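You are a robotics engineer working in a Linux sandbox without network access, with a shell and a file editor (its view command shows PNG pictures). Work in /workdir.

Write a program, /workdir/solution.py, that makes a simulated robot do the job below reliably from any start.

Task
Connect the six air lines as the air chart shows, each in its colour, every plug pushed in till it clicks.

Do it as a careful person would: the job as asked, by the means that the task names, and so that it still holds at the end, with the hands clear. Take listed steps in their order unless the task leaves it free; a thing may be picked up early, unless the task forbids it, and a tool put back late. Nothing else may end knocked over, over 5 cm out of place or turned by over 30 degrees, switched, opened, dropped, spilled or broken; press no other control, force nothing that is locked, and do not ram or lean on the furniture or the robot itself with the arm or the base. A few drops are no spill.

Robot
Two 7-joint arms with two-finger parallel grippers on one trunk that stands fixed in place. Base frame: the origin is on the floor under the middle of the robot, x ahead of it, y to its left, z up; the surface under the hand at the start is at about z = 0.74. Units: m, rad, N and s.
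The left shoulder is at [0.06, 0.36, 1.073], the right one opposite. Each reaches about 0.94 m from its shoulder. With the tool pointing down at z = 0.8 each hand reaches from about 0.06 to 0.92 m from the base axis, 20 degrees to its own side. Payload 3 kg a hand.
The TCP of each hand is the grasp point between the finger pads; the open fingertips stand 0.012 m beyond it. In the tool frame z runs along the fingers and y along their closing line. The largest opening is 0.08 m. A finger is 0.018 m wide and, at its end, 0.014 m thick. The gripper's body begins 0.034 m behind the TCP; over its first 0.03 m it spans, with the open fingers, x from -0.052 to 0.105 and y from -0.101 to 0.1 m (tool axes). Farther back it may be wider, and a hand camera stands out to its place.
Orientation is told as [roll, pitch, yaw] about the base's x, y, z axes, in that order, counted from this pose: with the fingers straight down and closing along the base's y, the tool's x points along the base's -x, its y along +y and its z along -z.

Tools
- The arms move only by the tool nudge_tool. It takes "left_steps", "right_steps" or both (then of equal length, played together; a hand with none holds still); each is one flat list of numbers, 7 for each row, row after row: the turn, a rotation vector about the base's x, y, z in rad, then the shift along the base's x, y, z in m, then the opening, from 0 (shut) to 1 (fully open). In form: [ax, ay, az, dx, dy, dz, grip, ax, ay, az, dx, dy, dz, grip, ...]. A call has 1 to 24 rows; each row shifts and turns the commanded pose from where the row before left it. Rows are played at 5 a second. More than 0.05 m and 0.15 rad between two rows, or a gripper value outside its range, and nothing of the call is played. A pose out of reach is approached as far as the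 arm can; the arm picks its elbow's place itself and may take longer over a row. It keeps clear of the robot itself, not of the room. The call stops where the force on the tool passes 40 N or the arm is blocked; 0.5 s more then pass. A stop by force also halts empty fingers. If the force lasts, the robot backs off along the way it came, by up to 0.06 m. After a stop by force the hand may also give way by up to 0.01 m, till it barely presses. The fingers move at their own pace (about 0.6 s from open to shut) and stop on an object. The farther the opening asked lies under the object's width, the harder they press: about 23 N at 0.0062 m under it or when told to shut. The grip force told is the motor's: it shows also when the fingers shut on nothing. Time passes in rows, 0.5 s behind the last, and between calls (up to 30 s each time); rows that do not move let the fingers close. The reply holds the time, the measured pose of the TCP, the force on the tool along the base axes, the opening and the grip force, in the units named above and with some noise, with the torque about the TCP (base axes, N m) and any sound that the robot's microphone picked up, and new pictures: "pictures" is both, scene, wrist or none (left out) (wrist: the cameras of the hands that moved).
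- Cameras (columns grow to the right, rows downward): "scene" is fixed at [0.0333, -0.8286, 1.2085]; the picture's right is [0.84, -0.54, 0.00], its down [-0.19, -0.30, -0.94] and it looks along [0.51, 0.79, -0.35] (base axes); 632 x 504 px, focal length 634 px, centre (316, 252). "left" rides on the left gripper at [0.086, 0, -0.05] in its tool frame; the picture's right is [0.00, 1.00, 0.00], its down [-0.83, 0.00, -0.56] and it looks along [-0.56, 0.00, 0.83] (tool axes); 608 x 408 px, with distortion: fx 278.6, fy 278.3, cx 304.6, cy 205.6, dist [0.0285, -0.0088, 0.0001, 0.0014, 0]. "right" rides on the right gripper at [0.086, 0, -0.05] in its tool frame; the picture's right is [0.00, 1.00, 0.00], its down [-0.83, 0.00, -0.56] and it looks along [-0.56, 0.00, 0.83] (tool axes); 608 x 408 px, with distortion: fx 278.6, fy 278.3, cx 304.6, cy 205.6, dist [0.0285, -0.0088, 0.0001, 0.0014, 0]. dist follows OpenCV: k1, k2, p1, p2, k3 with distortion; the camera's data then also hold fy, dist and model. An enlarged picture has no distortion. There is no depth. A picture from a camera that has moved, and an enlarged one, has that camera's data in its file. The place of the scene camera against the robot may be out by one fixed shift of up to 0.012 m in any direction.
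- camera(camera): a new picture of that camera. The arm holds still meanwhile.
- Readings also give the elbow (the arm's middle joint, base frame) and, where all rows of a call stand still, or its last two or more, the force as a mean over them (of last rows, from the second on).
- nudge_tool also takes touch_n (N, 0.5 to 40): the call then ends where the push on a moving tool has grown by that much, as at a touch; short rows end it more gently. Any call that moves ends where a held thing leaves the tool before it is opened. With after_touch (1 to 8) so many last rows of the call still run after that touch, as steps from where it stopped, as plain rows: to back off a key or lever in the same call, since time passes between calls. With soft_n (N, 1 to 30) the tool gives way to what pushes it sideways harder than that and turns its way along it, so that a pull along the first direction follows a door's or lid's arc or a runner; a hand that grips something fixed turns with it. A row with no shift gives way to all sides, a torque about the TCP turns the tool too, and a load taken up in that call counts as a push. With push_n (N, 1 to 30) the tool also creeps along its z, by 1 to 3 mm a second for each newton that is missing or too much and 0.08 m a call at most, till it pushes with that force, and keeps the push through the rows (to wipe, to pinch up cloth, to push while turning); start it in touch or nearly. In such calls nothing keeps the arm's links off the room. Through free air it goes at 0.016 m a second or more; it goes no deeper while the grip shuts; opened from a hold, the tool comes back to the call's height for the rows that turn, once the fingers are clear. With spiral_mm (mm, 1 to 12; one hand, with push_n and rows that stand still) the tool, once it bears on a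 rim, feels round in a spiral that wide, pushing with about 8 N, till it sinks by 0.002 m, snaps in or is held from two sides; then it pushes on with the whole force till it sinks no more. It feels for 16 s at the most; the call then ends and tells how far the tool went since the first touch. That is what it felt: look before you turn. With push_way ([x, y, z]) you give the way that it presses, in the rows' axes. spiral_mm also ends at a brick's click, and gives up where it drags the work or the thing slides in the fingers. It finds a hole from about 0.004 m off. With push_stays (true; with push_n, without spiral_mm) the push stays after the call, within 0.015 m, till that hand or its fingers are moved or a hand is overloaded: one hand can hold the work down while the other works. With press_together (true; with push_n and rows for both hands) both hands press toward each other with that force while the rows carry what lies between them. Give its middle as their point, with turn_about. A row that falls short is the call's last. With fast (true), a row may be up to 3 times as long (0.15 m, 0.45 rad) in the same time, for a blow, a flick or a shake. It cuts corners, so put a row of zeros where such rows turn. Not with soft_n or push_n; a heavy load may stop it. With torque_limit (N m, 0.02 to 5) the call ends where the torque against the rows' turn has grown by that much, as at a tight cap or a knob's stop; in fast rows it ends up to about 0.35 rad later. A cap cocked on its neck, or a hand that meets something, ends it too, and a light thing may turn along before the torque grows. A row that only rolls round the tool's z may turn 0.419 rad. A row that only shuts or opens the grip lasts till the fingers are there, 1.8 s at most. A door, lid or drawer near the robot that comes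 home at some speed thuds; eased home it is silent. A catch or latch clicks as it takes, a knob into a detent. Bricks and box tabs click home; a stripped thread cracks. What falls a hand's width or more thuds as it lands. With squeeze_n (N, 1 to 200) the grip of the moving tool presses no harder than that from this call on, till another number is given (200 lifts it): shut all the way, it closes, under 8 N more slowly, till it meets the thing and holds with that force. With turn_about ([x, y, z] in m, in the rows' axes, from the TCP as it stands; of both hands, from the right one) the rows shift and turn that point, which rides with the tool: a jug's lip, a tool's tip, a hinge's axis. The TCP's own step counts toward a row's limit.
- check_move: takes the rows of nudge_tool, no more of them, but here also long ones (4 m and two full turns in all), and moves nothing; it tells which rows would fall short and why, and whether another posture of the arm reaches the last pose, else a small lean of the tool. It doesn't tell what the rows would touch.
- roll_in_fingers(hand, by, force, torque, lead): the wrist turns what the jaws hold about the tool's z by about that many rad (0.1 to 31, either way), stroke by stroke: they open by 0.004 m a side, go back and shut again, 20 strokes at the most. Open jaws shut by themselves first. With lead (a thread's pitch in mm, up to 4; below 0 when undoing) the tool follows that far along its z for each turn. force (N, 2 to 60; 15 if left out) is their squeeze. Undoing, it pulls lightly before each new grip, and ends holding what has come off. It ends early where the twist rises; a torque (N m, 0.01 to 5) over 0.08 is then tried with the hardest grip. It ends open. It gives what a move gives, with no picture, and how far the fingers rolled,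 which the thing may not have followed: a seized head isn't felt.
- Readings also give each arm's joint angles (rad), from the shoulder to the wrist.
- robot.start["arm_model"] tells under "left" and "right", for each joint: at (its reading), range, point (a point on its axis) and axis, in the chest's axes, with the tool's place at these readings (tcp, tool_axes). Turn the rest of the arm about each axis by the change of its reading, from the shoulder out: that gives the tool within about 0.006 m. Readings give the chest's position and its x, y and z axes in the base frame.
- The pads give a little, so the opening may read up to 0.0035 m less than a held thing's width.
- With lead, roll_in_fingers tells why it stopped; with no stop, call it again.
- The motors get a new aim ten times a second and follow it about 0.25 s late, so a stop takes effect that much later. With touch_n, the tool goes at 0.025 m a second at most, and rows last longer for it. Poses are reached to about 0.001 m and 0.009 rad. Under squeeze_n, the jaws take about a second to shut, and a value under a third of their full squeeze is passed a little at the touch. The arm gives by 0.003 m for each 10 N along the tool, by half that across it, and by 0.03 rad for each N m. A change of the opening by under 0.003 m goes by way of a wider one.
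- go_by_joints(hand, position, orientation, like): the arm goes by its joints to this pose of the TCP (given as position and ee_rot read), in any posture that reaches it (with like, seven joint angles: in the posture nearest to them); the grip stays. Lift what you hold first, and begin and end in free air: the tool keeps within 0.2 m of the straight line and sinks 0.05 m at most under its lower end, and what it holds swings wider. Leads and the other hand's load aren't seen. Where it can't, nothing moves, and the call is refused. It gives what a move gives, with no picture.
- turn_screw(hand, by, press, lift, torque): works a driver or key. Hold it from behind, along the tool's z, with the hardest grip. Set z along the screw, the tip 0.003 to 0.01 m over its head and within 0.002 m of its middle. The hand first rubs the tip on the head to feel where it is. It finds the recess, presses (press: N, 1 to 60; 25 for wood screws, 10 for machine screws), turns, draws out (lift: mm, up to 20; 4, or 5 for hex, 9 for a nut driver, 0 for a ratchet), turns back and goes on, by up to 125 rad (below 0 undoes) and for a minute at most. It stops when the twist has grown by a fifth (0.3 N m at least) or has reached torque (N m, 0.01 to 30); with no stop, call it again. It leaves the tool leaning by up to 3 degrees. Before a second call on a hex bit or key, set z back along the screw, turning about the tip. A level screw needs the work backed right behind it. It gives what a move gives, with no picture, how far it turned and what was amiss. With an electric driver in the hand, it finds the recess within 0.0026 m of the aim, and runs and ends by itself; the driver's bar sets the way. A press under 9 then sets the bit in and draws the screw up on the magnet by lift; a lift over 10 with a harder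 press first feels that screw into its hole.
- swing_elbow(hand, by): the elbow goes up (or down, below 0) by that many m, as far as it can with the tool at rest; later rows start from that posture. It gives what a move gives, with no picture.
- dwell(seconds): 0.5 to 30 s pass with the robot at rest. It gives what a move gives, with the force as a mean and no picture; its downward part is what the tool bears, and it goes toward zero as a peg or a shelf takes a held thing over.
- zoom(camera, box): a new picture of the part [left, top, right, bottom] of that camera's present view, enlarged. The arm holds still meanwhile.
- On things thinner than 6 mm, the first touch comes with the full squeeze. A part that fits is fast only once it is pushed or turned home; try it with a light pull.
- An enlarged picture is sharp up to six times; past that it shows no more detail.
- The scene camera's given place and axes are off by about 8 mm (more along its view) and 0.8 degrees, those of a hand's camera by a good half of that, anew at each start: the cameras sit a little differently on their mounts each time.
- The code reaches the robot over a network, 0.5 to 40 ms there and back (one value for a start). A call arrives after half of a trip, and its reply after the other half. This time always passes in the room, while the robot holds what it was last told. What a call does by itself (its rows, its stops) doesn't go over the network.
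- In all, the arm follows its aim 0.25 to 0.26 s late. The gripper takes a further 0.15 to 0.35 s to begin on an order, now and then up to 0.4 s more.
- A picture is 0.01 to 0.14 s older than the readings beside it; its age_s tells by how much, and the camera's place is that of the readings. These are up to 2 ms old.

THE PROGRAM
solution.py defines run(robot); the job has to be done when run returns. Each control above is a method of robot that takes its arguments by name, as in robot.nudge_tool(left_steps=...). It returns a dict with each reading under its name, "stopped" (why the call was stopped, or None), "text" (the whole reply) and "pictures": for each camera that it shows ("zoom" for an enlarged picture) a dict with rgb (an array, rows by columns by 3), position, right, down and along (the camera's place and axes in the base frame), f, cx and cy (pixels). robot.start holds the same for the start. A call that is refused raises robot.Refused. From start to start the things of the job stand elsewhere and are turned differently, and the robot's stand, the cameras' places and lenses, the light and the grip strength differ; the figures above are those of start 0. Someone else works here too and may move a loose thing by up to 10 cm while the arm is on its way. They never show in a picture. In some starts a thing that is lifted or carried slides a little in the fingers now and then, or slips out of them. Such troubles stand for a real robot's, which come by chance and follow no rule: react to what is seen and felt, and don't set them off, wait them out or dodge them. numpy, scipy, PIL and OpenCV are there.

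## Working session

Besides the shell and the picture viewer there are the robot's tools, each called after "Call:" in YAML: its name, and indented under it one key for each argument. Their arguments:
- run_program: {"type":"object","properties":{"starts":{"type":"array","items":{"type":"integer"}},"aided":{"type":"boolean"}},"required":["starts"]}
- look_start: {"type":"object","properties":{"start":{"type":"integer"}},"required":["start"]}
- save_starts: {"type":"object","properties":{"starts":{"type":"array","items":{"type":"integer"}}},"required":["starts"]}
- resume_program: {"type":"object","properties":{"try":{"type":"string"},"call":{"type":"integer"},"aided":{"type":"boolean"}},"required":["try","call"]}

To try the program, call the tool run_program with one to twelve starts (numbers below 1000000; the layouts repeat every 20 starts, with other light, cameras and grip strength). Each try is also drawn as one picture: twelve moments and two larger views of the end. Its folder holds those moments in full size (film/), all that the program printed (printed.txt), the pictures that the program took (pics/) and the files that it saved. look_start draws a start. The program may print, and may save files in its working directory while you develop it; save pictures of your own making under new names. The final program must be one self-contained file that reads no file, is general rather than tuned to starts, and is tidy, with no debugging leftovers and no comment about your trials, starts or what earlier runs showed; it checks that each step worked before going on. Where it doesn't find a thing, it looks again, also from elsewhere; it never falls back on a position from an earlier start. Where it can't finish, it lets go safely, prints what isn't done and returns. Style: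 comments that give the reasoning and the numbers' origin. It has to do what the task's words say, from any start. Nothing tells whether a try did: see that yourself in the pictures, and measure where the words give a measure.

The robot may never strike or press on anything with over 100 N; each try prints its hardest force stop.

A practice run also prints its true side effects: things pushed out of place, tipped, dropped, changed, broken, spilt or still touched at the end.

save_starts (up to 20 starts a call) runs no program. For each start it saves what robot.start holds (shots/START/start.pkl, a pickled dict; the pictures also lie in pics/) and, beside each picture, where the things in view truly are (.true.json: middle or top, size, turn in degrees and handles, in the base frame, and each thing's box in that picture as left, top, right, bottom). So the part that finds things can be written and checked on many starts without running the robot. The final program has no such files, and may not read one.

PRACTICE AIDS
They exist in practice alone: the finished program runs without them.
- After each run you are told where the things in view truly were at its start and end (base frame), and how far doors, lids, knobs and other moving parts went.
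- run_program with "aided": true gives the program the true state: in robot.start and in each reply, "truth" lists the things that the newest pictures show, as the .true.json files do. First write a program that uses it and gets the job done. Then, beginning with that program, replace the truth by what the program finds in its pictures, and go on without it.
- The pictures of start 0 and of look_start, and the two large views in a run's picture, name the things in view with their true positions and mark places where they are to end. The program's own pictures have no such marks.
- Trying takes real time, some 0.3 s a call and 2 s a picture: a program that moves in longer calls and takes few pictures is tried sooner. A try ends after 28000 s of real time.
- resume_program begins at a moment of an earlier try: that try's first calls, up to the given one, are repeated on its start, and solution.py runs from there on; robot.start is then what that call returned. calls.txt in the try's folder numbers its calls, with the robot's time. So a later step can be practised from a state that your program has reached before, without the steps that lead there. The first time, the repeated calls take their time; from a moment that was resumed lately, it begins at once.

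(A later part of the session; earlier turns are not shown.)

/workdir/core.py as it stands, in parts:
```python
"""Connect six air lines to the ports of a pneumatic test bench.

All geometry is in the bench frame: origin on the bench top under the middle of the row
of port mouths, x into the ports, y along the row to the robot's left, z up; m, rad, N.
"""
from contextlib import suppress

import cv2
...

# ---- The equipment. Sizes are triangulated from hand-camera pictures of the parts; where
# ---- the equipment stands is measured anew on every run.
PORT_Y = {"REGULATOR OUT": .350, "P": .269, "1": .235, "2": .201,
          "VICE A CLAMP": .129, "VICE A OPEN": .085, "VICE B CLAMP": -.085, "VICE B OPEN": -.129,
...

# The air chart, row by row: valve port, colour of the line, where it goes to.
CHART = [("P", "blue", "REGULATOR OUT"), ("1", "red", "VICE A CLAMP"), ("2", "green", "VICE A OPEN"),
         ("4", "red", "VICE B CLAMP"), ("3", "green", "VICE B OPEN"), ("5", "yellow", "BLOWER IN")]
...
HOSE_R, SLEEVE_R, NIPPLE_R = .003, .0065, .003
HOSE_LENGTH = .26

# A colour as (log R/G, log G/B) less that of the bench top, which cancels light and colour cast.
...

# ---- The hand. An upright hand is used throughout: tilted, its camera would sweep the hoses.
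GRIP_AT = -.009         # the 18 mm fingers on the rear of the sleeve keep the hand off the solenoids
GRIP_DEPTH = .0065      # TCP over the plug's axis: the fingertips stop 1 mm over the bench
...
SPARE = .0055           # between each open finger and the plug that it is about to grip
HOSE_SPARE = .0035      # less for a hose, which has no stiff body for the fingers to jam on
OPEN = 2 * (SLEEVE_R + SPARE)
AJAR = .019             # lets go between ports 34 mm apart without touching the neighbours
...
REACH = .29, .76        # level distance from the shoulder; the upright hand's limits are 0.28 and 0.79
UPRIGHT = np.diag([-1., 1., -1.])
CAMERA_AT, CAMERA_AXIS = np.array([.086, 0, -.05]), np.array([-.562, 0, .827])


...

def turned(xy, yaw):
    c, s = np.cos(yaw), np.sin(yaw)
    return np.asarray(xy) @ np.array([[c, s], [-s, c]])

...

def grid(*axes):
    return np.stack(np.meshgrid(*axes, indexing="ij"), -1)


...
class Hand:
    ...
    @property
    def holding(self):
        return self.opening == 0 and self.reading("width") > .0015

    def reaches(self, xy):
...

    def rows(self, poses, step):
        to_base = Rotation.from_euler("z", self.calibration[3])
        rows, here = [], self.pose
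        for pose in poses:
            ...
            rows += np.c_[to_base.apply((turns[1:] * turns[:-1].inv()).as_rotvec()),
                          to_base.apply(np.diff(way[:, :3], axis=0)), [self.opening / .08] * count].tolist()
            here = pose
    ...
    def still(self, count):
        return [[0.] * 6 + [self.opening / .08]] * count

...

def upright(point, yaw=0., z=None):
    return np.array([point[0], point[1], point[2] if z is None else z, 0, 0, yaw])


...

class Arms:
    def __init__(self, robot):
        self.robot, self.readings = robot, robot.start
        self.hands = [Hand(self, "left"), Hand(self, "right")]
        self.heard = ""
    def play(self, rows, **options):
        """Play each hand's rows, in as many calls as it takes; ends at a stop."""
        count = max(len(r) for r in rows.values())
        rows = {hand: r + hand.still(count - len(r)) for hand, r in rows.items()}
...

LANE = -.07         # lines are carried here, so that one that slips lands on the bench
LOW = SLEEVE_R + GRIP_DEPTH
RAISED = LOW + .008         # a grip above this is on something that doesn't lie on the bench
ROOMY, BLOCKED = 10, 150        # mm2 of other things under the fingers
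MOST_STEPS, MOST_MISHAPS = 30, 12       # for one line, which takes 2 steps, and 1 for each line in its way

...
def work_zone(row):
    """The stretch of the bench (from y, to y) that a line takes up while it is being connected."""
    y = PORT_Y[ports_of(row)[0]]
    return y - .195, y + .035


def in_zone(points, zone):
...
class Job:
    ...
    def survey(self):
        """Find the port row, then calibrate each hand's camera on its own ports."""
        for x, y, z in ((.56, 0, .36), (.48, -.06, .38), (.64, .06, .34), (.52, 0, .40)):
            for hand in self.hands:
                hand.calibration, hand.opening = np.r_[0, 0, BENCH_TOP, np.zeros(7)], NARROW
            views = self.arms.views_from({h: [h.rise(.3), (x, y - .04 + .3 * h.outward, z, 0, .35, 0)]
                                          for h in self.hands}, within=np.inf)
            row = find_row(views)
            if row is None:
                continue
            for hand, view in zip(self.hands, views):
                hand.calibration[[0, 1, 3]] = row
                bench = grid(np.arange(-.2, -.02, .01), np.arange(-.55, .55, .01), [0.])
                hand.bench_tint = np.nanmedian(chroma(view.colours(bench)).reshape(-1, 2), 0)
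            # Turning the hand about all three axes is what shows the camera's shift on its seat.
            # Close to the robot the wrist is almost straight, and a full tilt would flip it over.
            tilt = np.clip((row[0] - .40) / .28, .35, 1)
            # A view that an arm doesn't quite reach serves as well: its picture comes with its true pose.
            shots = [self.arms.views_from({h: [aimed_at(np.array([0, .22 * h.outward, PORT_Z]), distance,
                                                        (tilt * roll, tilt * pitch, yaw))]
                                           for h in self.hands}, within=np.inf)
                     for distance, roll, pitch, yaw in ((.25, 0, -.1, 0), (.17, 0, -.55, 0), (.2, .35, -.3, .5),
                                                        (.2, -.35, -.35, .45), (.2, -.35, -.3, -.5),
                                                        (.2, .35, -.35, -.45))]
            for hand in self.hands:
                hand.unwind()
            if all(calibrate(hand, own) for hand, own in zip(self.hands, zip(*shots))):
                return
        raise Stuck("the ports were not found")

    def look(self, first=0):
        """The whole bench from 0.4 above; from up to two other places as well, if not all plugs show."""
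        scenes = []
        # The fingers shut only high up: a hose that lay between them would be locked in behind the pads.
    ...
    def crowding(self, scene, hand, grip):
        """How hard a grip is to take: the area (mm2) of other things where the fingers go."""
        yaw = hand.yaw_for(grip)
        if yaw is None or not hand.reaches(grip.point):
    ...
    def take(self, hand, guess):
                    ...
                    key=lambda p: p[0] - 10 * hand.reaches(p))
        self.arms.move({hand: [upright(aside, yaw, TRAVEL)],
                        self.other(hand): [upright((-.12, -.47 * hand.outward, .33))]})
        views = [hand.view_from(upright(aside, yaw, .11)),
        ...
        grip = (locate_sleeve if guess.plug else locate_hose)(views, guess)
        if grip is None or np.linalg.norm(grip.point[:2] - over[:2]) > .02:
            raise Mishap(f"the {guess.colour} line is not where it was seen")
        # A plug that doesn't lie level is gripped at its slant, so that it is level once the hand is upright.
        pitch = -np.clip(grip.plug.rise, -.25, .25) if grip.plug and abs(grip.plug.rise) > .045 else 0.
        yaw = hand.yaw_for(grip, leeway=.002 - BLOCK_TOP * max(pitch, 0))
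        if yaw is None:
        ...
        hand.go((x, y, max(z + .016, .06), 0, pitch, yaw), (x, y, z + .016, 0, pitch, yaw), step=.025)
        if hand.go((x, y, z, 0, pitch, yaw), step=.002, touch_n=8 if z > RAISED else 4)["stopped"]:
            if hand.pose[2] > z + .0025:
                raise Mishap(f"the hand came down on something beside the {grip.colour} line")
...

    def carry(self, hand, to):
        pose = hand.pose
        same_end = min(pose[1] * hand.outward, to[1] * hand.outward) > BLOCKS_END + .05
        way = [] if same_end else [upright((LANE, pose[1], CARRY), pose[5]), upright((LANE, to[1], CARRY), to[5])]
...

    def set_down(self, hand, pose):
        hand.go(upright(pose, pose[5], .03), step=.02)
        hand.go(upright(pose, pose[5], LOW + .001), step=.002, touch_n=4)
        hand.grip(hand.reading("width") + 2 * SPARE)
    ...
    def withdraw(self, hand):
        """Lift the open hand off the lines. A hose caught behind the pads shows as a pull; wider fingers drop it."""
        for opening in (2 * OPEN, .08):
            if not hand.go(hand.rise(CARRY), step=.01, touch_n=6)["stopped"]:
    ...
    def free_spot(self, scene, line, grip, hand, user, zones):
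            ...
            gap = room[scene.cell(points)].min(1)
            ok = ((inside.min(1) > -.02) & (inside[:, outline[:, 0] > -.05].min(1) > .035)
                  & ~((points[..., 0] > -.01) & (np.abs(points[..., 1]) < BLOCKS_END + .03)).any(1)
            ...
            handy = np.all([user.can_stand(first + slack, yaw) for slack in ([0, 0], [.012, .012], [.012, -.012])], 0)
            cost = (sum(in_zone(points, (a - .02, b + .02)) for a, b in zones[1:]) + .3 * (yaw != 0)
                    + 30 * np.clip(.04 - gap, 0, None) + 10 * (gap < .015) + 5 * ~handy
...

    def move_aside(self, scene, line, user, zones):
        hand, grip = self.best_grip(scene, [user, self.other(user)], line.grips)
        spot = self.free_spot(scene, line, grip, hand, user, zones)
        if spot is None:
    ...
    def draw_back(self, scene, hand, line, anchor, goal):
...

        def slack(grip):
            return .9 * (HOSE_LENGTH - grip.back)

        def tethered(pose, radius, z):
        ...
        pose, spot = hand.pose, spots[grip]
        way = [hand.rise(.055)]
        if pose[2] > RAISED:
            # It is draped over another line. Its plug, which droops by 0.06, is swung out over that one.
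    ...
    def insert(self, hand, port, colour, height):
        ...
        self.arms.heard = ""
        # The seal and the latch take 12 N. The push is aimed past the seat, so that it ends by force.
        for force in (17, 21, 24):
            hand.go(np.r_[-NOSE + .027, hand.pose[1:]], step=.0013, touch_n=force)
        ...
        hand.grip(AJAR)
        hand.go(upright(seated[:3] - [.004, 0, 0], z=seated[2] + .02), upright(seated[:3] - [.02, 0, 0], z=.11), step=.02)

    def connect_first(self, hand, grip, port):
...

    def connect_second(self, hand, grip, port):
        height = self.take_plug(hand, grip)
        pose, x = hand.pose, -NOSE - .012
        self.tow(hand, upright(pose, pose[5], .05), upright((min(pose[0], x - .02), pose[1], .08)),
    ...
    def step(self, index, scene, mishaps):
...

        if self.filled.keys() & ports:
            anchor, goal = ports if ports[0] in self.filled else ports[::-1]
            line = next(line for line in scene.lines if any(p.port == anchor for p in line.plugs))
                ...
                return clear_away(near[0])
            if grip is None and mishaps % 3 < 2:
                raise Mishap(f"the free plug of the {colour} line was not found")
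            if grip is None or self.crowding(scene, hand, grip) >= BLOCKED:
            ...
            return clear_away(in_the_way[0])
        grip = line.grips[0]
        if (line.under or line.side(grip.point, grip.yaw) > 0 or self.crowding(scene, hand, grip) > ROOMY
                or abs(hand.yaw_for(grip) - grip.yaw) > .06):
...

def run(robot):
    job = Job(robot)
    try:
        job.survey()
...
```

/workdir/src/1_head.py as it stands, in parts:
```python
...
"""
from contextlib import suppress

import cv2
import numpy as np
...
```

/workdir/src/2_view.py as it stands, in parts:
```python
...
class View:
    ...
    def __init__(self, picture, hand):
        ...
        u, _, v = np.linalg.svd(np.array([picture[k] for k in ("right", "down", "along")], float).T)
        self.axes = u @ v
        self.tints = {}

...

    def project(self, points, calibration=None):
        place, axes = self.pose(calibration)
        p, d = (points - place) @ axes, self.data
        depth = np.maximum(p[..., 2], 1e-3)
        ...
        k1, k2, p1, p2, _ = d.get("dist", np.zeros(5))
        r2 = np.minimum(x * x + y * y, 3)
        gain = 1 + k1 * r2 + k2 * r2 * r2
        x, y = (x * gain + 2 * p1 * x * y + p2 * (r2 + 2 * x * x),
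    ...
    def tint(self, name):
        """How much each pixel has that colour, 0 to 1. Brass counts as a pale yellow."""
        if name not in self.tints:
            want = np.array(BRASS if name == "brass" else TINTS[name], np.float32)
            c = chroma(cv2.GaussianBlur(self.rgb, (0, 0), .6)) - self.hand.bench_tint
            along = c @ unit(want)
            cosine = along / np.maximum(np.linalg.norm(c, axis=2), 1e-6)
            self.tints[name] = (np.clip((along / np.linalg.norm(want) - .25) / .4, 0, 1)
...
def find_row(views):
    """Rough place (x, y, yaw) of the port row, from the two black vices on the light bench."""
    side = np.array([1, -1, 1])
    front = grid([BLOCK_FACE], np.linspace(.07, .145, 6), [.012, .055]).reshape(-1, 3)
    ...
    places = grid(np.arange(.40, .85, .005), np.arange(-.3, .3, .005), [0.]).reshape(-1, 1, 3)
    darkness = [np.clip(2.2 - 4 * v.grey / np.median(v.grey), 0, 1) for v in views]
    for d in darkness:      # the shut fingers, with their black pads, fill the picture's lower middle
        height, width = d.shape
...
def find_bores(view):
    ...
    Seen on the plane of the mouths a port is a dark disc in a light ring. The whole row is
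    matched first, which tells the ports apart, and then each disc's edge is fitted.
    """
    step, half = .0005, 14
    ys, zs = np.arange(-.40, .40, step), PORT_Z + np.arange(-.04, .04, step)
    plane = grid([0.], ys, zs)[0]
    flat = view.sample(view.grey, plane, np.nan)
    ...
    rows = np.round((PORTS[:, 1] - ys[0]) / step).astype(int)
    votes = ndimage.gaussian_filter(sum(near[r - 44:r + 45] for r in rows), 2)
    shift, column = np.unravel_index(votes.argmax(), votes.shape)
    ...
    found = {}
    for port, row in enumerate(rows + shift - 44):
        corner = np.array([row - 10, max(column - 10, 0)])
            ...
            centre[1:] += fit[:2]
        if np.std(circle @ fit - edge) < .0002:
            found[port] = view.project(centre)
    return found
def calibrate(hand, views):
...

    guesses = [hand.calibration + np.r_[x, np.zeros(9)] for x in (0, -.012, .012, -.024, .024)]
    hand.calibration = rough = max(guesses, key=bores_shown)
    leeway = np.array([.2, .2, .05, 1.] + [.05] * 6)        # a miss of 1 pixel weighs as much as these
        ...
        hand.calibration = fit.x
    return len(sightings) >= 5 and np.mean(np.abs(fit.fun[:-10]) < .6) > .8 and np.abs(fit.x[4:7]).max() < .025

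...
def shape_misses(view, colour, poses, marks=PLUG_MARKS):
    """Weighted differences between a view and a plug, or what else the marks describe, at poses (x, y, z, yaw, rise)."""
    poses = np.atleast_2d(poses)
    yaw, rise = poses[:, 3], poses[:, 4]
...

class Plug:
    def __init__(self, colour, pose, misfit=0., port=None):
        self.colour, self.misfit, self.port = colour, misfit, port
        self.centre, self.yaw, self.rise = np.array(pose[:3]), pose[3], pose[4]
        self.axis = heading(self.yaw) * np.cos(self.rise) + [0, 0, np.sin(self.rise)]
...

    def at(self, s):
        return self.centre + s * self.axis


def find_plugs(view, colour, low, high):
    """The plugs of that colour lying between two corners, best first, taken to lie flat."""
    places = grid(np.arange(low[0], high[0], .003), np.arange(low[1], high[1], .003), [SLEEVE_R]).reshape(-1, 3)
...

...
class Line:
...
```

View /workdir/v/w.png

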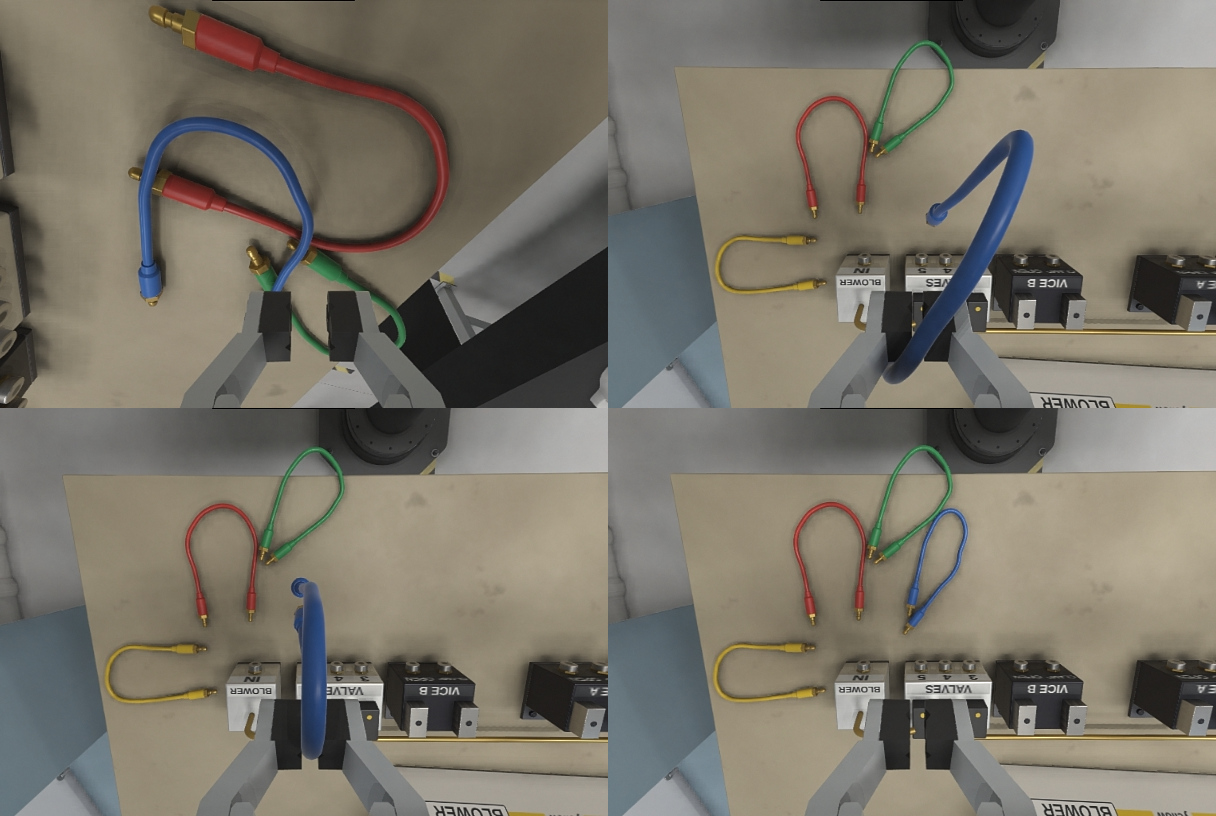

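```bash
cd /workdir; cp -r src /tmp/src_030; python - <<'P'
def edit(p, *pairs):
    s=open(p).read()
    for old,new in pairs:
        assert s.count(old)==1,(p,old,s.count(old))
        s=s.replace(old,new)
    open(p,'w').write(s)

edit('src/1_head.py',
('''"""Connect six air lines to the ports of a pneumatic test bench.

All geometry''','''"""Connect six air lines to the ports of a pneumatic test bench.

The hand cameras find the row of ports and are calibrated on its bores. From then on the robot
looks at the whole bench, does one step (lays a line aside, or plugs one end in) and looks again,
so whatever has slipped, sprung away or been moved is simply found anew.

All geometry'''),
('''# ---- The equipment. Sizes are triangulated from hand-camera pictures of the parts; where
# ---- the equipment stands is measured anew on every run.
''','''# ---------------------------------------------------------------- the equipment

# Sizes are triangulated from hand-camera pictures of the parts. Where it all stands is found by the survey.
'''),
('''# The air chart, row by row: valve port, colour of the line, where it goes to.
''','''# The air chart behind the blocks, copied row by row: valve port, colour of the line, where it goes to.
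'''),
('''HOSE_LENGTH = .26
''','''HOSE_LENGTH = .26                    # from boot to boot
'''),
('''# ---- The hand. An upright hand is used throughout: tilted, its camera would sweep the hoses.
''','''# ---------------------------------------------------------------- the robot

# The hand works upright throughout: tilted, its camera would sweep the hoses.
'''),
('''HOSE_SPARE = .0035      # less for a hose, which has no stiff body for the fingers to jam on
''','''HOSE_SPARE = .0035      # less for a hose, which is gripped where room is short
'''),
('''UPRIGHT = np.diag([-1., 1., -1.])
CAMERA_AT, CAMERA_AXIS = np.array([.086, 0, -.05]), np.array([-.562, 0, .827])
''','''FULL_OPENING = .08
UPRIGHT = np.diag([-1., 1., -1.])       # the tool's axes at roll, pitch and yaw 0
CAMERA_AT, CAMERA_AXIS = np.array([.086, 0, -.05]), np.array([-.562, 0, .827])      # in the tool frame
'''),
('''def turned(xy, yaw):
''','''def turned(xy, yaw):
    """Points of the plane, turned about the origin."""
'''),
('''def grid(*axes):
''','''def grid(*axes):
    """Every combination of the axes' values, with the coordinates in the last dimension."""
'''),
)

edit('src/2_view.py',
('''        self.axes = u @ v
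''','''        self.axes = u @ v       # the axes are told rounded; this makes them square again
'''),
('''    def project(self, points, calibration=None):
''','''    def project(self, points, calibration=None):
        """Pixels of points in the bench frame, by OpenCV's lens model."""
'''),
('''        r2 = np.minimum(x * x + y * y, 3)
''','''        r2 = np.minimum(x * x + y * y, 3)       # beyond the picture's corners the model would fold back
'''),
('''        """How much each pixel has that colour, 0 to 1. Brass counts as a pale yellow."""
''','''        """How much each pixel has that colour, 0 to 1. Brass counts as a pale yellow.

        It counts fully from 65 % of the colour's strength, as shine and blur thin it out, and within
        30 degrees of its hue; the hues of the four lines are over 70 degrees apart.
        """
'''),
('''    """Rough place (x, y, yaw) of the port row, from the two black vices on the light bench."""
''','''    """Rough place (x, y, yaw) of the port row, or None, from the two black vices on the light bench.

    Points on the vices must be dark, points on the bench and the other blocks light. The search
    covers all places where the arms could do the job; a flawless match scores 1.
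    """
'''),
('''    darkness = [np.clip(2.2 - 4 * v.grey / np.median(v.grey), 0, 1) for v in views]
''','''    darkness = [np.clip(2.2 - 4 * v.grey / np.median(v.grey), 0, 1) for v in views]     # 1 under 30 % of the median
'''),
('''    matched first, which tells the ports apart, and then each disc's edge is fitted.
    """
    step, half = .0005, 14
''','''    matched first, which tells the ports apart, and then each disc's edge is fitted.
    """
    step, half = .0005, 14      # the pattern is 7 mm in radius, and so lies within the port's 9 mm collar
    shifts = 44                 # the row may be off by 22 mm either way
'''),
('''sum(near[r - 44:r + 45] for r in rows)''','''sum(near[r - shifts:r + shifts + 1] for r in rows)'''),
('''enumerate(rows + shift - 44)''','''enumerate(rows + shift - shifts)'''),
('''        if np.std(circle @ fit - edge) < .0002:
''','''        if np.std(circle @ fit - edge) < .0002:     # round to half a pixel, so not partly hidden
'''),
('''    guesses = [hand.calibration + np.r_[x, np.zeros(9)] for x in (0, -.012, .012, -.024, .024)]
''','''    # The rough place is least sure in depth.
    guesses = [hand.calibration + np.r_[x, np.zeros(9)] for x in (0, -.012, .012, -.024, .024)]
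'''),
('''    return len(sightings) >= 5 and np.mean(''','''    # A pixel is 0.7 mm at the bores. A shift of three times the seat's stated error would be a false fit.
    return len(sightings) >= 5 and np.mean('''),
('''    """Weighted differences between a view and a plug, or what else the marks describe, at poses (x, y, z, yaw, rise)."""
''','''    """Weighted differences between a view and the marks of a plug or hose at poses (x, y, z, yaw, rise).

    Their squares add up to the misfit: under 0.05 for a plug in plain view, up to 0.2 for one
    with a hose across it, and 0.6 for the bare bench.
    """
'''),
('''class Plug:
    def __init__''','''class Plug:
    """A plug as seen: lying loose, or in the port of that name."""

    def __init__'''),
('''    def at(self, s):
''','''    def at(self, s):
        """The point on its axis, so far toward the tip from its middle."""
'''),
('''    """The plugs of that colour lying between two corners, best first, taken to lie flat."""
''','''    """The plugs of that colour lying between two corners, best first, taken to lie flat.

    A search in steps of half a sleeve's radius and 12 degrees is followed by a fine fit.
    """
'''),
('''        fit = least_squares(lambda d: shape_misses(view, colour, pose + [d[0] - 1, d[1] - 1, 0, 30 * (d[2] - 1), 0])[0],
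                            np.ones(3), diff_step=2e-4, x_scale=.002, max_nfev=15)
        d = fit.x - 1
        plugs.append(Plug(colour, pose + [d[0], d[1], 0, 30 * d[2], 0], 2 * fit.cost))
''','''        plugs.append(fit_plug([view], colour, pose, free=[0, 1, 3], step=.0002, rounds=15))
'''),
('''def find_plugs(view, colour, low, high):
''','''def fit_plug(views, colour, start, free, step, rounds):
    """The plug that fits the views best, with only the free parts of its pose changed."""
    change = np.diag([1, 1, 1, 30, 30])[free]       # a turn of 0.03 rad moves its ends about 1 mm
    # The unknowns start at 1, as least_squares takes its probing step as a share of their size.
    fit = least_squares(lambda d: np.concatenate([shape_misses(v, colour, start + (d - 1) @ change)[0] for v in views]),
                        np.ones(len(free)), diff_step=step, x_scale=.002, max_nfev=rounds)
    return Plug(colour, start + (fit.x - 1) @ change, 2 * fit.cost / len(views))


def find_plugs(view, colour, low, high):
'''),
('''    across = [np.eye(3) - np.outer(d, d) for _, d in rays]
''','''    across = [np.eye(3) - np.outer(d, d) for _, d in rays]      # for the point nearest to both lines of sight
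'''),
('''    start, scale = np.array([*centre, yaws[-1], 0]), np.array([1, 1, 1, 30, 30])
    fit = least_squares(lambda d: np.concatenate([shape_misses(v, colour, start + scale * (d - 1))[0] for v in views]),
                        np.ones(5), diff_step=1e-4, x_scale=.002, max_nfev=30)
    plug = Plug(colour, start + scale * (fit.x - 1), 2 * fit.cost / len(views))
''','''    plug = fit_plug(views, colour, np.array([*centre, yaws[-1], 0]), free=[0, 1, 2, 3, 4], step=.0001, rounds=30)
'''),
('''            if along[-1] < .16 or plug and plug.port:
''','''            if along[-1] < .16 or plug and plug.port:       # a stub of the course, or the end that is in a port
'''),
('''    """The bench from above, put together from one view of each hand."""
''','''    """The bench from above, put together from one view of each hand. A cell is about a pixel."""
'''),
('''    def cell(self, xy):
''','''    def cell(self, xy):
        """Index into the maps."""
'''),
('''        return view.sample(view.tint(colour), grid(sleeve, PORT_Y[port] + np.array([-.003, .003]), [PORT_Z])).mean() > .25
''','''        points = grid(sleeve, PORT_Y[port] + np.array([-.003, .003]), [PORT_Z])
        return view.sample(view.tint(colour), points).mean() > .25
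'''),
('''    def loose_plugs(self, colour):
''','''    def loose_plugs(self, colour):
        """Best first. The views overlap by a plug's length, so one on the seam is whole in either."""
'''),
('''        cost = np.where(own > .4,''','''        # Per m: 1 to 2 on its own colour, least along the middle; 12 under another line; 25 across a gap.
        cost = np.where(own > .4,'''),
('''    def body(self, plug):
''','''    def body(self, plug):
        """The plug's axis as it shows on the map."""
'''),
)

edit('src/3_hand.py',
('''    def holding(self):
''','''    def holding(self):
        """The thinnest thing held, a squeezed hose, reads 4.5 mm."""
'''),
('''    def rows(self, poses, step):
''','''    def rows(self, poses, step):
        """Rows for nudge_tool that lead through the poses, each at most step long and within its 0.15 rad."""
'''),
('''[self.opening / .08] * count].tolist()''','''[self.opening / FULL_OPENING] * count].tolist()'''),
('''[[0.] * 6 + [self.opening / .08]] * count''','''[[0.] * 6 + [self.opening / FULL_OPENING]] * count'''),
('''def upright(point, yaw=0., z=None):
''','''def upright(point, yaw=0., z=None):
    """The pose with the fingers straight down at that point, or at height z over it."""
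'''),
('''class Arms:
    def __init__''','''class Arms:
    """Moves the hands, and keeps the latest readings and the sounds heard."""

    def __init__'''),
('''        """Play each hand's rows, in as many calls as it takes; ends at a stop."""
''','''        """Play each hand's rows, in as many calls of 24 as it takes; ends at a stop."""
'''),
)

edit('src/4_job.py',
('''LOW = SLEEVE_R + GRIP_DEPTH
RAISED = LOW + .008         # a grip above this is on something that doesn't lie on the bench
ROOMY, BLOCKED = 10, 150        # mm2 of other things under the fingers
''','''LOW = SLEEVE_R + GRIP_DEPTH             # the TCP's height for a grip on the bench
RAISED = LOW + .008                     # a grip above this is on something that doesn't lie on the bench
ROOMY, BLOCKED = 10, 150                # mm2 of other things under the fingers: a few stray cells; a hose under each
'''),
('''LANE = -.07         # lines''','''LANE = -.07                             # lines'''),
('''    """The stretch of the bench (from y, to y) that a line takes up while it is being connected."""
''','''    """The stretch of the bench (from y, to y) that a line takes up while it is being connected.

    With its left plug in, the other lies up to 0.16 to the right; an open finger needs 0.035 beyond each.
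    """
'''),
('''        """Find the port row, then calibrate each hand's camera on its own ports."""
        for x, y, z in ((.56, 0, .36), (.48, -.06, .38), (.64, .06, .34), (.52, 0, .40)):
            for hand in self.hands:
                hand.calibration, hand.opening = np.r_[0, 0, BENCH_TOP, np.zeros(7)], NARROW
            views = self.arms.views_from({h: [h.rise(.3), (x, y - .04 + .3 * h.outward, z, 0, .35, 0)]
                                          for h in self.hands}, within=np.inf)
            row = find_row(views)
            if row is None:
                continue
            for hand, view in zip(self.hands, views):
                hand.calibration[[0, 1, 3]] = row
                bench = grid(np.arange(-.2, -.02, .01), np.arange(-.55, .55, .01), [0.])
                hand.bench_tint = np.nanmedian(chroma(view.colours(bench)).reshape(-1, 2), 0)
            # Turning the hand about all three axes is what shows the camera's shift on its seat.
            # Close to the robot the wrist is almost straight, and a full tilt would flip it over.
            tilt = np.clip((row[0] - .40) / .28, .35, 1)
            # A view that an arm doesn't quite reach serves as well: its picture comes with its true pose.
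            shots = [self.arms.views_from({h: [aimed_at(np.array([0, .22 * h.outward, PORT_Z]), distance,
                                                        (tilt * roll, tilt * pitch, yaw))]
                                           for h in self.hands}, within=np.inf)
                     for distance, roll, pitch, yaw in ((.25, 0, -.1, 0), (.17, 0, -.55, 0), (.2, .35, -.3, .5),
                                                        (.2, -.35, -.35, .45), (.2, -.35, -.3, -.5),
                                                        (.2, .35, -.35, -.45))]
            for hand in self.hands:
                hand.unwind()
            if all(calibrate(hand, own) for hand, own in zip(self.hands, zip(*shots))):
                return
        raise Stuck("the ports were not found")
''','''        """Find the ports, from the middle of the arms' reach or else from other places around it."""
        for place in ((.56, -.04, .36), (.48, -.10, .38), (.64, .02, .34), (.52, -.04, .40)):
            try:
                return self.survey_from(*place)
            except Mishap as mishap:
                print(f"Trying again: {mishap}.")
        raise Stuck("the ports were not found")

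    def survey_from(self, x, y, z):
        """Find the port row, then calibrate each hand's camera on its own half of the ports."""
        for hand in self.hands:
            hand.calibration, hand.opening = np.r_[0, 0, BENCH_TOP, np.zeros(7)], NARROW
        views = self.arms.views_from({h: [h.rise(.3), (x, y + .3 * h.outward, z, 0, LOOK_DOWN, 0)]
                                      for h in self.hands}, within=np.inf)
        row = find_row(views)
        if row is None:
            raise Mishap("the vices do not show")
        for hand, view in zip(self.hands, views):
            hand.calibration[[0, 1, 3]] = row
            bench = grid(np.arange(-.2, -.02, .01), np.arange(-.55, .55, .01), [0.])
            hand.bench_tint = np.nanmedian(chroma(view.colours(bench)).reshape(-1, 2), 0)
        # Turning the hand about all three axes is what shows the camera's shift on its seat.
        # Close to the robot the wrist is almost straight, and a full tilt would flip it over.
        tilt = np.clip((row[0] - .40) / .28, .35, 1)
        # A view that an arm doesn't quite reach serves as well: its picture comes with its true pose.
        shots = [self.arms.views_from({h: [aimed_at(np.array([0, .22 * h.outward, PORT_Z]), distance,
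                                                    (tilt * roll, tilt * pitch, yaw))]
                                       for h in self.hands}, within=np.inf)
                 for distance, roll, pitch, yaw in ((.25, 0, -.1, 0), (.17, 0, -.55, 0), (.2, .35, -.3, .5),
                                                    (.2, -.35, -.35, .45), (.2, -.35, -.3, -.5), (.2, .35, -.35, -.45))]
        for hand in self.hands:
            hand.unwind()
        if not all(calibrate(hand, own) for hand, own in zip(self.hands, zip(*shots))):
            raise Mishap("the bores do not show clearly")
'''.replace("LOOK_DOWN",".35")),
('''        """The whole bench from 0.4 above; from up to two other places as well, if not all plugs show."""
''','''        """The whole bench from above; from up to two other places as well, if not all plugs show.

        The pitch turns the cameras nearly straight down, and from 0.4 each sees its half of the bench.
        """
'''),
('''        """How hard a grip is to take: the area (mm2) of other things where the fingers go."""
''','''        """How hard a grip is to take: the area (mm2) of other things where the fingers (18 by 14 mm) go."""
'''),
('''        self.arms.move({hand: [upright(aside, yaw, TRAVEL)],
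''','''        # The other hand waits high over its own end of the bench.
        self.arms.move({hand: [upright(aside, yaw, TRAVEL)],
'''),
('''        if grip is None or np.linalg.norm(grip.point[:2] - over[:2]) > .02:
''','''        if grip is None or np.linalg.norm(grip.point[:2] - over[:2]) > .02:     # then its room was not judged
'''),
('''        # A plug that doesn't lie level is gripped at its slant, so that it is level once the hand is upright.
''','''        # A plug that doesn't lie level is gripped at its slant, so that it is level once the hand is upright.
        # The two views tell a slant to about 0.045.
'''),
('''        if hand.go((x, y, z, 0, pitch, yaw), step=.002, touch_n=8 if z > RAISED else 4)["stopped"]:
''','''        # The last 16 mm, a plug's thickness and a margin, go by touch. A raised hose is brushed on the way.
        if hand.go((x, y, z, 0, pitch, yaw), step=.002, touch_n=8 if z > RAISED else 4)["stopped"]:
'''),
('''    def carry(self, hand, to):
''','''    def carry(self, hand, to):
        """Carry a hanging line along the lane, unless it stays beyond the blocks' end."""
'''),
('''    def set_down(self, hand, pose):
''','''    def set_down(self, hand, pose):
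        """Lower what the hand holds to the bench, or till it touches, and leave it there."""
'''),
('''        for opening in (2 * OPEN, .08):''','''        for opening in (2 * OPEN, FULL_OPENING):'''),
('''            ok = ((inside.min(1) > -.02)''','''            # The light bend may overhang the bench's edge a little; the plugs, which are the weight, may not.
            ok = ((inside.min(1) > -.02)'''),
('''            cost = (sum(in_zone(''','''            # The unit of cost is one more move of this line later on; lying on or by another costs many.
            cost = (sum(in_zone('''),
('''    def move_aside(self, scene, line, user, zones):
''','''    def move_aside(self, scene, line, user, zones):
        """Lay a loose line outside the first of the zones, for the hand that will connect it."""
'''),
('''        def slack(grip):
''','''        def slack(grip):
            """How far from the port the grip can go, short of pulling the hose taut."""
'''),
('''        way = [hand.rise(.055)]
''','''        way = [hand.rise(.055)]         # over the connected hoses, which are as high as the ports
'''),
('''        # The seal and the latch take 12 N. The push is aimed past the seat, so that it ends by force.
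''','''        # The seal and the latch take 12 N. The seat is 13 mm in; the push is aimed past it, so that it ends by force.
'''),
('''    def connect_second(self, hand, grip, port):
''','''    def connect_second(self, hand, grip, port):
        """Bring the free plug of a line to its port, at a height that clears the connected hoses."""
'''),
('''        if self.filled.keys() & ports:
            anchor''','''        if self.filled.keys() & ports:      # one plug is in
            anchor'''),
('''            if grip is None and mishaps % 3 < 2:
''','''            if grip is None and mishaps % 3 < 2:        # look twice more before moving the hose to uncover it
'''),
('''        grip = line.grips[0]
        if (line.under''','''        # Laying a line down again frees and straightens it, so that its left plug can be gripped squarely.
        grip = line.grips[0]
        if (line.under'''),
('''def run(robot):
    job''','''def run(robot):
    """Connect all lines; what cannot be finished is let go of and reported."""
    job'''),
)
P
./build.sh ""; awk 'length>120{print FILENAME": "FNR": "length}' src/[1-4]*.py; python -m pyflakes core.py 2>/dev/null; python - <<'P'
import sys; sys.path.insert(0,'dev')
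from lib import *
import itertools
for a,b in itertools.combinations(TINTS,2): print(a,b,round(np.degrees(np.arccos(unit(np.array(TINTS[a]))@unit(np.array(TINTS[b]))))))
print(np.degrees(np.arccos(.87)), (PLUG_MARKS[:,4]*PLUG_MARKS[:,5]).sum()/PLUG_MARKS[:,5].sum())
P
```

```text
src/4_job.py: 342: 122
red green 163
red blue 126
red yellow 88
green blue 72
green yellow 75
blue yellow 147
29.541360500142794 0.62
```

```bash
cd /workdir; python - <<'P'
def edit(p, *pairs):
    s=open(p).read()
    for old,new in pairs:
        assert s.count(old)==1,(p,old,s.count(old))
        s=s.replace(old,new)
    open(p,'w').write(s)
edit('src/2_view.py',("# round to half a pixel, so not partly hidden","# round to a third of a pixel, so not partly hidden"),
("A shift of three times the seat's","A shift of five times the seat's"))
edit('src/3_hand.py',("reads 4.5 mm","reads 5 mm"))
edit('src/4_job.py',("a few stray cells; a hose under each","a few stray cells; over one hose"),
("go by touch. A raised hose is brushed on the way.","go by touch; a raised grip may bend the hose under it."),
("""        hand.go(upright(seated[:3] - [.004, 0, 0], z=seated[2] + .02), upright(seated[:3] - [.02, 0, 0], z=.11), step=.02)
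""","""        hand.go(upright(seated[:3] - [.004, 0, 0], z=seated[2] + .02),      # up, and back from the solenoids
                upright(seated[:3] - [.02, 0, 0], z=.11), step=.02)
"""))
P
./build.sh ""; awk 'length>120{print FILENAME": "FNR": "length}' src/[1-4]*.py; cat /tmp/src_030/[1-4]*.py > /tmp/core_old.py; cat > dev/t_same.py <<'P'
import sys; sys.path.insert(0,'dev'); sys.path.insert(0,'/tmp')
from lib import *
import core, core_old
worst=0
for f in ['runs/030_start121/dump.pkl']:
    for i,e in enumerate(pickle.load(open(f,'rb'))):
        if e[0]=='plug':
            vs=[unpack(x) for x in e[1]]
            r=[m.locate_sleeve(vs,m.sleeve_of(m.Plug(e[2],e[3]))).plug for m in (core_old,core)]
            worst=max(worst,np.abs(r[0].pose-r[1].pose).max(),abs(r[0].misfit-r[1].misfit))
        if e[0]=='scene' and i<14:
            vs=[unpack(x) for x in e[1]]
            r=[np.array([p.pose for l in m.Scene(vs,e[2]).lines for p in l.plugs]) for m in (core_old,core)]
            worst=max(worst,np.abs(r[0]-r[1]).max())
print(worst)
P
OMP_NUM_THREADS=1 python dev/t_same.py
```

```text
0
```

```bash
cd /workdir; grep -E "LOOK|MISHAP|  lay|took" runs/030_start101/log.txt | sed -n 7,18p | cut -c1-230; python - <<'P'
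import glob,re
for f in sorted(glob.glob('runs/0[123]*_start*/log.txt')):
    if f[5:8]<'016' or f[5:8] in ('021','023','024','025','026','027'): continue
    for l in open(f):
        if l.startswith('LOOK'):
            parts=l.split(' in ')[1].split(' ',1)[1].strip().split(' | ')
            und={(p[0],o) for p in parts if p and '*' not in p for o in re.findall(r'<(\w)',p)}
            m=[(a,b) for a,b in und if (b,a) in und and a<b]
            if m: print(f,m,l[:14]); break
P
```

```text
LOOK call 43 t 132.8 dump 7 shown 12 in 0 r(-103,499,-4)(-106,423,5) | r(-72,-68,-10)(-92,-158,-11)<y | g(-162,-211,0)(-161,-300,0) | g(89,509,-1)(95,435,6) | b(-128,94,33)(-94,43,45)<y | y(-155,-77,-50)(-182,-127,-29)<r<b
  took call 49 right [ -81.   -65.7   14.9   -2.   -66.  -189. ] w 0.0117  dump 8
  lay [-0.08 -0.35  0.  ]
LOOK call 60 t 184.6 dump 9 shown 12 in 0 r(-74,-348,0)(-70,-427,5) | r(-103,499,-3)(-106,423,5) | g(-162,-211,0)(-161,-301,0) | g(88,509,-1)(95,435,5) | b(-130,94,33)(-94,43,46) | y(-163,-104,-24) | y(-191,-104,-84)
  took call 66 left [-136.8   87.3   13.5   -7.     0.   568. ] w 0.0116  dump 10
LOOK call 79 t 225.3 dump 11 shown 12 in 1 r(-74,-348,0)(-70,-427,5) | r(-103,499,-3)(-106,423,5) | g(-162,-210,0)(-161,-300,0) | g(88,509,0)(95,435,6) | b*(-91,212,-44) | y(-126,-86,-116)(-179,-70,-95)
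  took call 85 left [ -96.6  219.4   13.7    0.     2.  -771. ] w 0.0116  dump 12
LOOK call 96 t 264.4 dump 13 shown 12 in 2 r(-73,-348,0)(-70,-427,5) | r(-103,499,-3)(-106,423,4) | g(-162,-211,0)(-161,-300,0) | g(88,509,-1)(95,435,6) | y(-126,-87,-116)(-179,-70,-96)
  took call 102 right [ -121.9   -78.2    13.6    -2.     -2.  -1669. ] w 0.012  dump 14
  lay [-0.01   -0.46    1.5708]
LOOK call 113 t 318.5 dump 15 shown 12 in 2 r(-74,-348,0)(-70,-427,5) | r(-103,499,-3)(-106,423,4) | g(-162,-211,0)(-161,-300,0) | g(89,509,0)(95,435,5) | y(-11,-449,89)(57,-436,100)
  took call 119 left [-111.8  501.    14.3    2.    -7.   -54. ] w 0.0116  dump 16
runs/017_start41/log.txt [('r', 'y'), ('b', 'y')] LOOK call 8 t 
runs/028_start81/log.txt [('r', 'y'), ('b', 'y')] LOOK call 11 t
runs/030_start101/log.txt [('r', 'y'), ('b', 'y')] LOOK call 11 t
runs/030_start121/log.txt [('r', 'y'), ('b', 'y')] LOOK call 11 t
```

```bash
cd /workdir; python - <<'P'
def edit(p, *pairs):
    s=open(p).read()
    for old,new in pairs:
        assert s.count(old)==1,(p,old,s.count(old))
        s=s.replace(old,new)
    open(p,'w').write(s)
edit('src/2_view.py',
("""        self.under = []
""","""        self.under = {}         # line that lies on this one: how far from its own nearer plug it does so
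"""),
("""        for line in self.lines:
            line.under = [other for other in self.lines if self.covers(other, line)]
""","""        for upper, lower in permutations(self.lines, 2):
            if upper.colour != lower.colour and len(places := self.crossings(upper, lower)) >= 2:
                lower.under[upper] = min(np.linalg.norm(places - p.centre[:2], axis=1).max() for p in upper.plugs)
"""),
('''    def covers(self, upper, lower):
        """Whether one line lies across another: where they meet, its colour is the one seen."""
        if upper.colour == lower.colour:
            return False
        gaps = np.linalg.norm(lower.course[:, None] - upper.course, axis=2).min(1)
        meet = self.cell(lower.course[gaps < .004])
        if not len(meet[0]):
            return False
        brass = np.zeros(len(meet[0]), bool)
        if upper.colour == "yellow":            # the lower line's own brass is no sign of a cover
            for plug in lower.plugs:
                brass |= np.linalg.norm(self.xy[meet] - plug.at(.016)[:2], axis=1) < .012
        return np.sum((self.maps[upper.colour][meet] > self.maps[lower.colour][meet] + .3) & ~brass) >= 2
''','''    def crossings(self, upper, lower):
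        """The places where one line lies across another: they meet, and its colour is the one seen."""
        gaps = np.linalg.norm(lower.course[:, None] - upper.course, axis=2).min(1)
        meet = self.cell(lower.course[gaps < .004])
        on_top = self.maps[upper.colour][meet] > self.maps[lower.colour][meet] + .3
        if upper.colour == "yellow":            # the lower line's own brass is no sign of a cover
            for plug in lower.plugs:
                on_top &= np.linalg.norm(self.xy[meet] - plug.at(.016)[:2], axis=1) >= .012
        return self.xy[meet][on_top]
'''))
edit('src/1_head.py',("from contextlib import suppress\n","from contextlib import suppress\nfrom itertools import permutations\n"))
edit('src/4_job.py',
("""            own = row_of.get(passed[-1], index)
            self.move_aside(scene, passed[-1], self.hand_for(CHART[own]),
                            [work_zone(r) for r in CHART[index:max(own, index + 1)]])
""","""            # Lines may be hooked into each other. One that is lifted near its end slides off; by its middle, it
            # would hang on and be carried away.
            top = min(passed, key=lambda one: max((far for o, far in one.under.items() if o.loose), default=0))
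            own = row_of.get(top, index)
            self.move_aside(scene, top, self.hand_for(CHART[own]),
                            [work_zone(r) for r in CHART[index:max(own, index + 1)]])
"""))
P
./build.sh ""; python - <<'P'
import sys; sys.path.insert(0,'dev')
from t_step import *
for n,st,ii in (('030','121',(7,9,11)),('030','101',(7,9)),('028','81',(7,9))):
    d=load(n,st)
    for i in ii:
        s,a,b=dry(d[i]); print(st,i,a,b,[(l.colour[0],{o.colour[0]:round(f,3) for o,f in l.under.items()}) for l in s.lines if l.under])
P
```

```text
121 7 r2 r2<y g2 g2 b2<y y2<r<b ['spot [-0.08 -0.35  0.  ]', 'right takes red [-80. -68.] -9 back 0.000 crowd 0'] [('r', {'y': np.float64(0.04)}), ('b', {'y': np.float64(0.062)}), ('y', {'r': np.float64(0.131), 'b': np.float64(0.145)})]
121 9 r2 r2 g2 g2 b2<y y2<b ['spot [-0.1   0.12  0.  ]', 'left takes blue [-139.   89.] 32 back 0.000 crowd 0'] [('b', {'y': np.float64(0.056)}), ('y', {'b': np.float64(0.142)})]
121 11 r2 r2<b g2 g2<b b2 y2 ['spot [-0.16 -0.12  0.  ]', 'right takes blue [-141. -372.] 115 back 0.096 crowd 0'] [('r', {'b': np.float64(0.115)}), ('g', {'b': np.float64(0.076)})]
101 7 r2 r2<y g2 g2 b2<y y2<r<b ['spot [-0.08 -0.35  0.  ]', 'right takes red [-81. -67.] -9 back 0.000 crowd 0'] [('r', {'y': np.float64(0.039)}), ('b', {'y': np.float64(0.061)}), ('y', {'r': np.float64(0.13), 'b': np.float64(0.144)})]
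101 9 r2 r2 g2 g2 b2 y1 y1 ['left takes blue [-138.   89.] 33 back 0.000 crowd 0'] []
81 7 r2 r2<y g2 g2 b2<y y2<r<b ['spot [-0.08 -0.35  0.  ]', 'right takes red [-81. -66.] -11 back 0.000 crowd 0'] [('r', {'y': np.float64(0.036)}), ('b', {'y': np.float64(0.059)}), ('y', {'r': np.float64(0.13), 'b': np.float64(0.144)})]
81 9 r2 r2 g2 g2 b2<y<y y1<b y1<b ['spot [-0.06  0.12  0.  ]', 'left takes blue [-138.   90.] 33 back 0.000 crowd 0'] [('b', {'y': np.float64(0.067)}), ('y', {'b': np.float64(0.138)}), ('y', {'b': np.float64(0.138)})]
```

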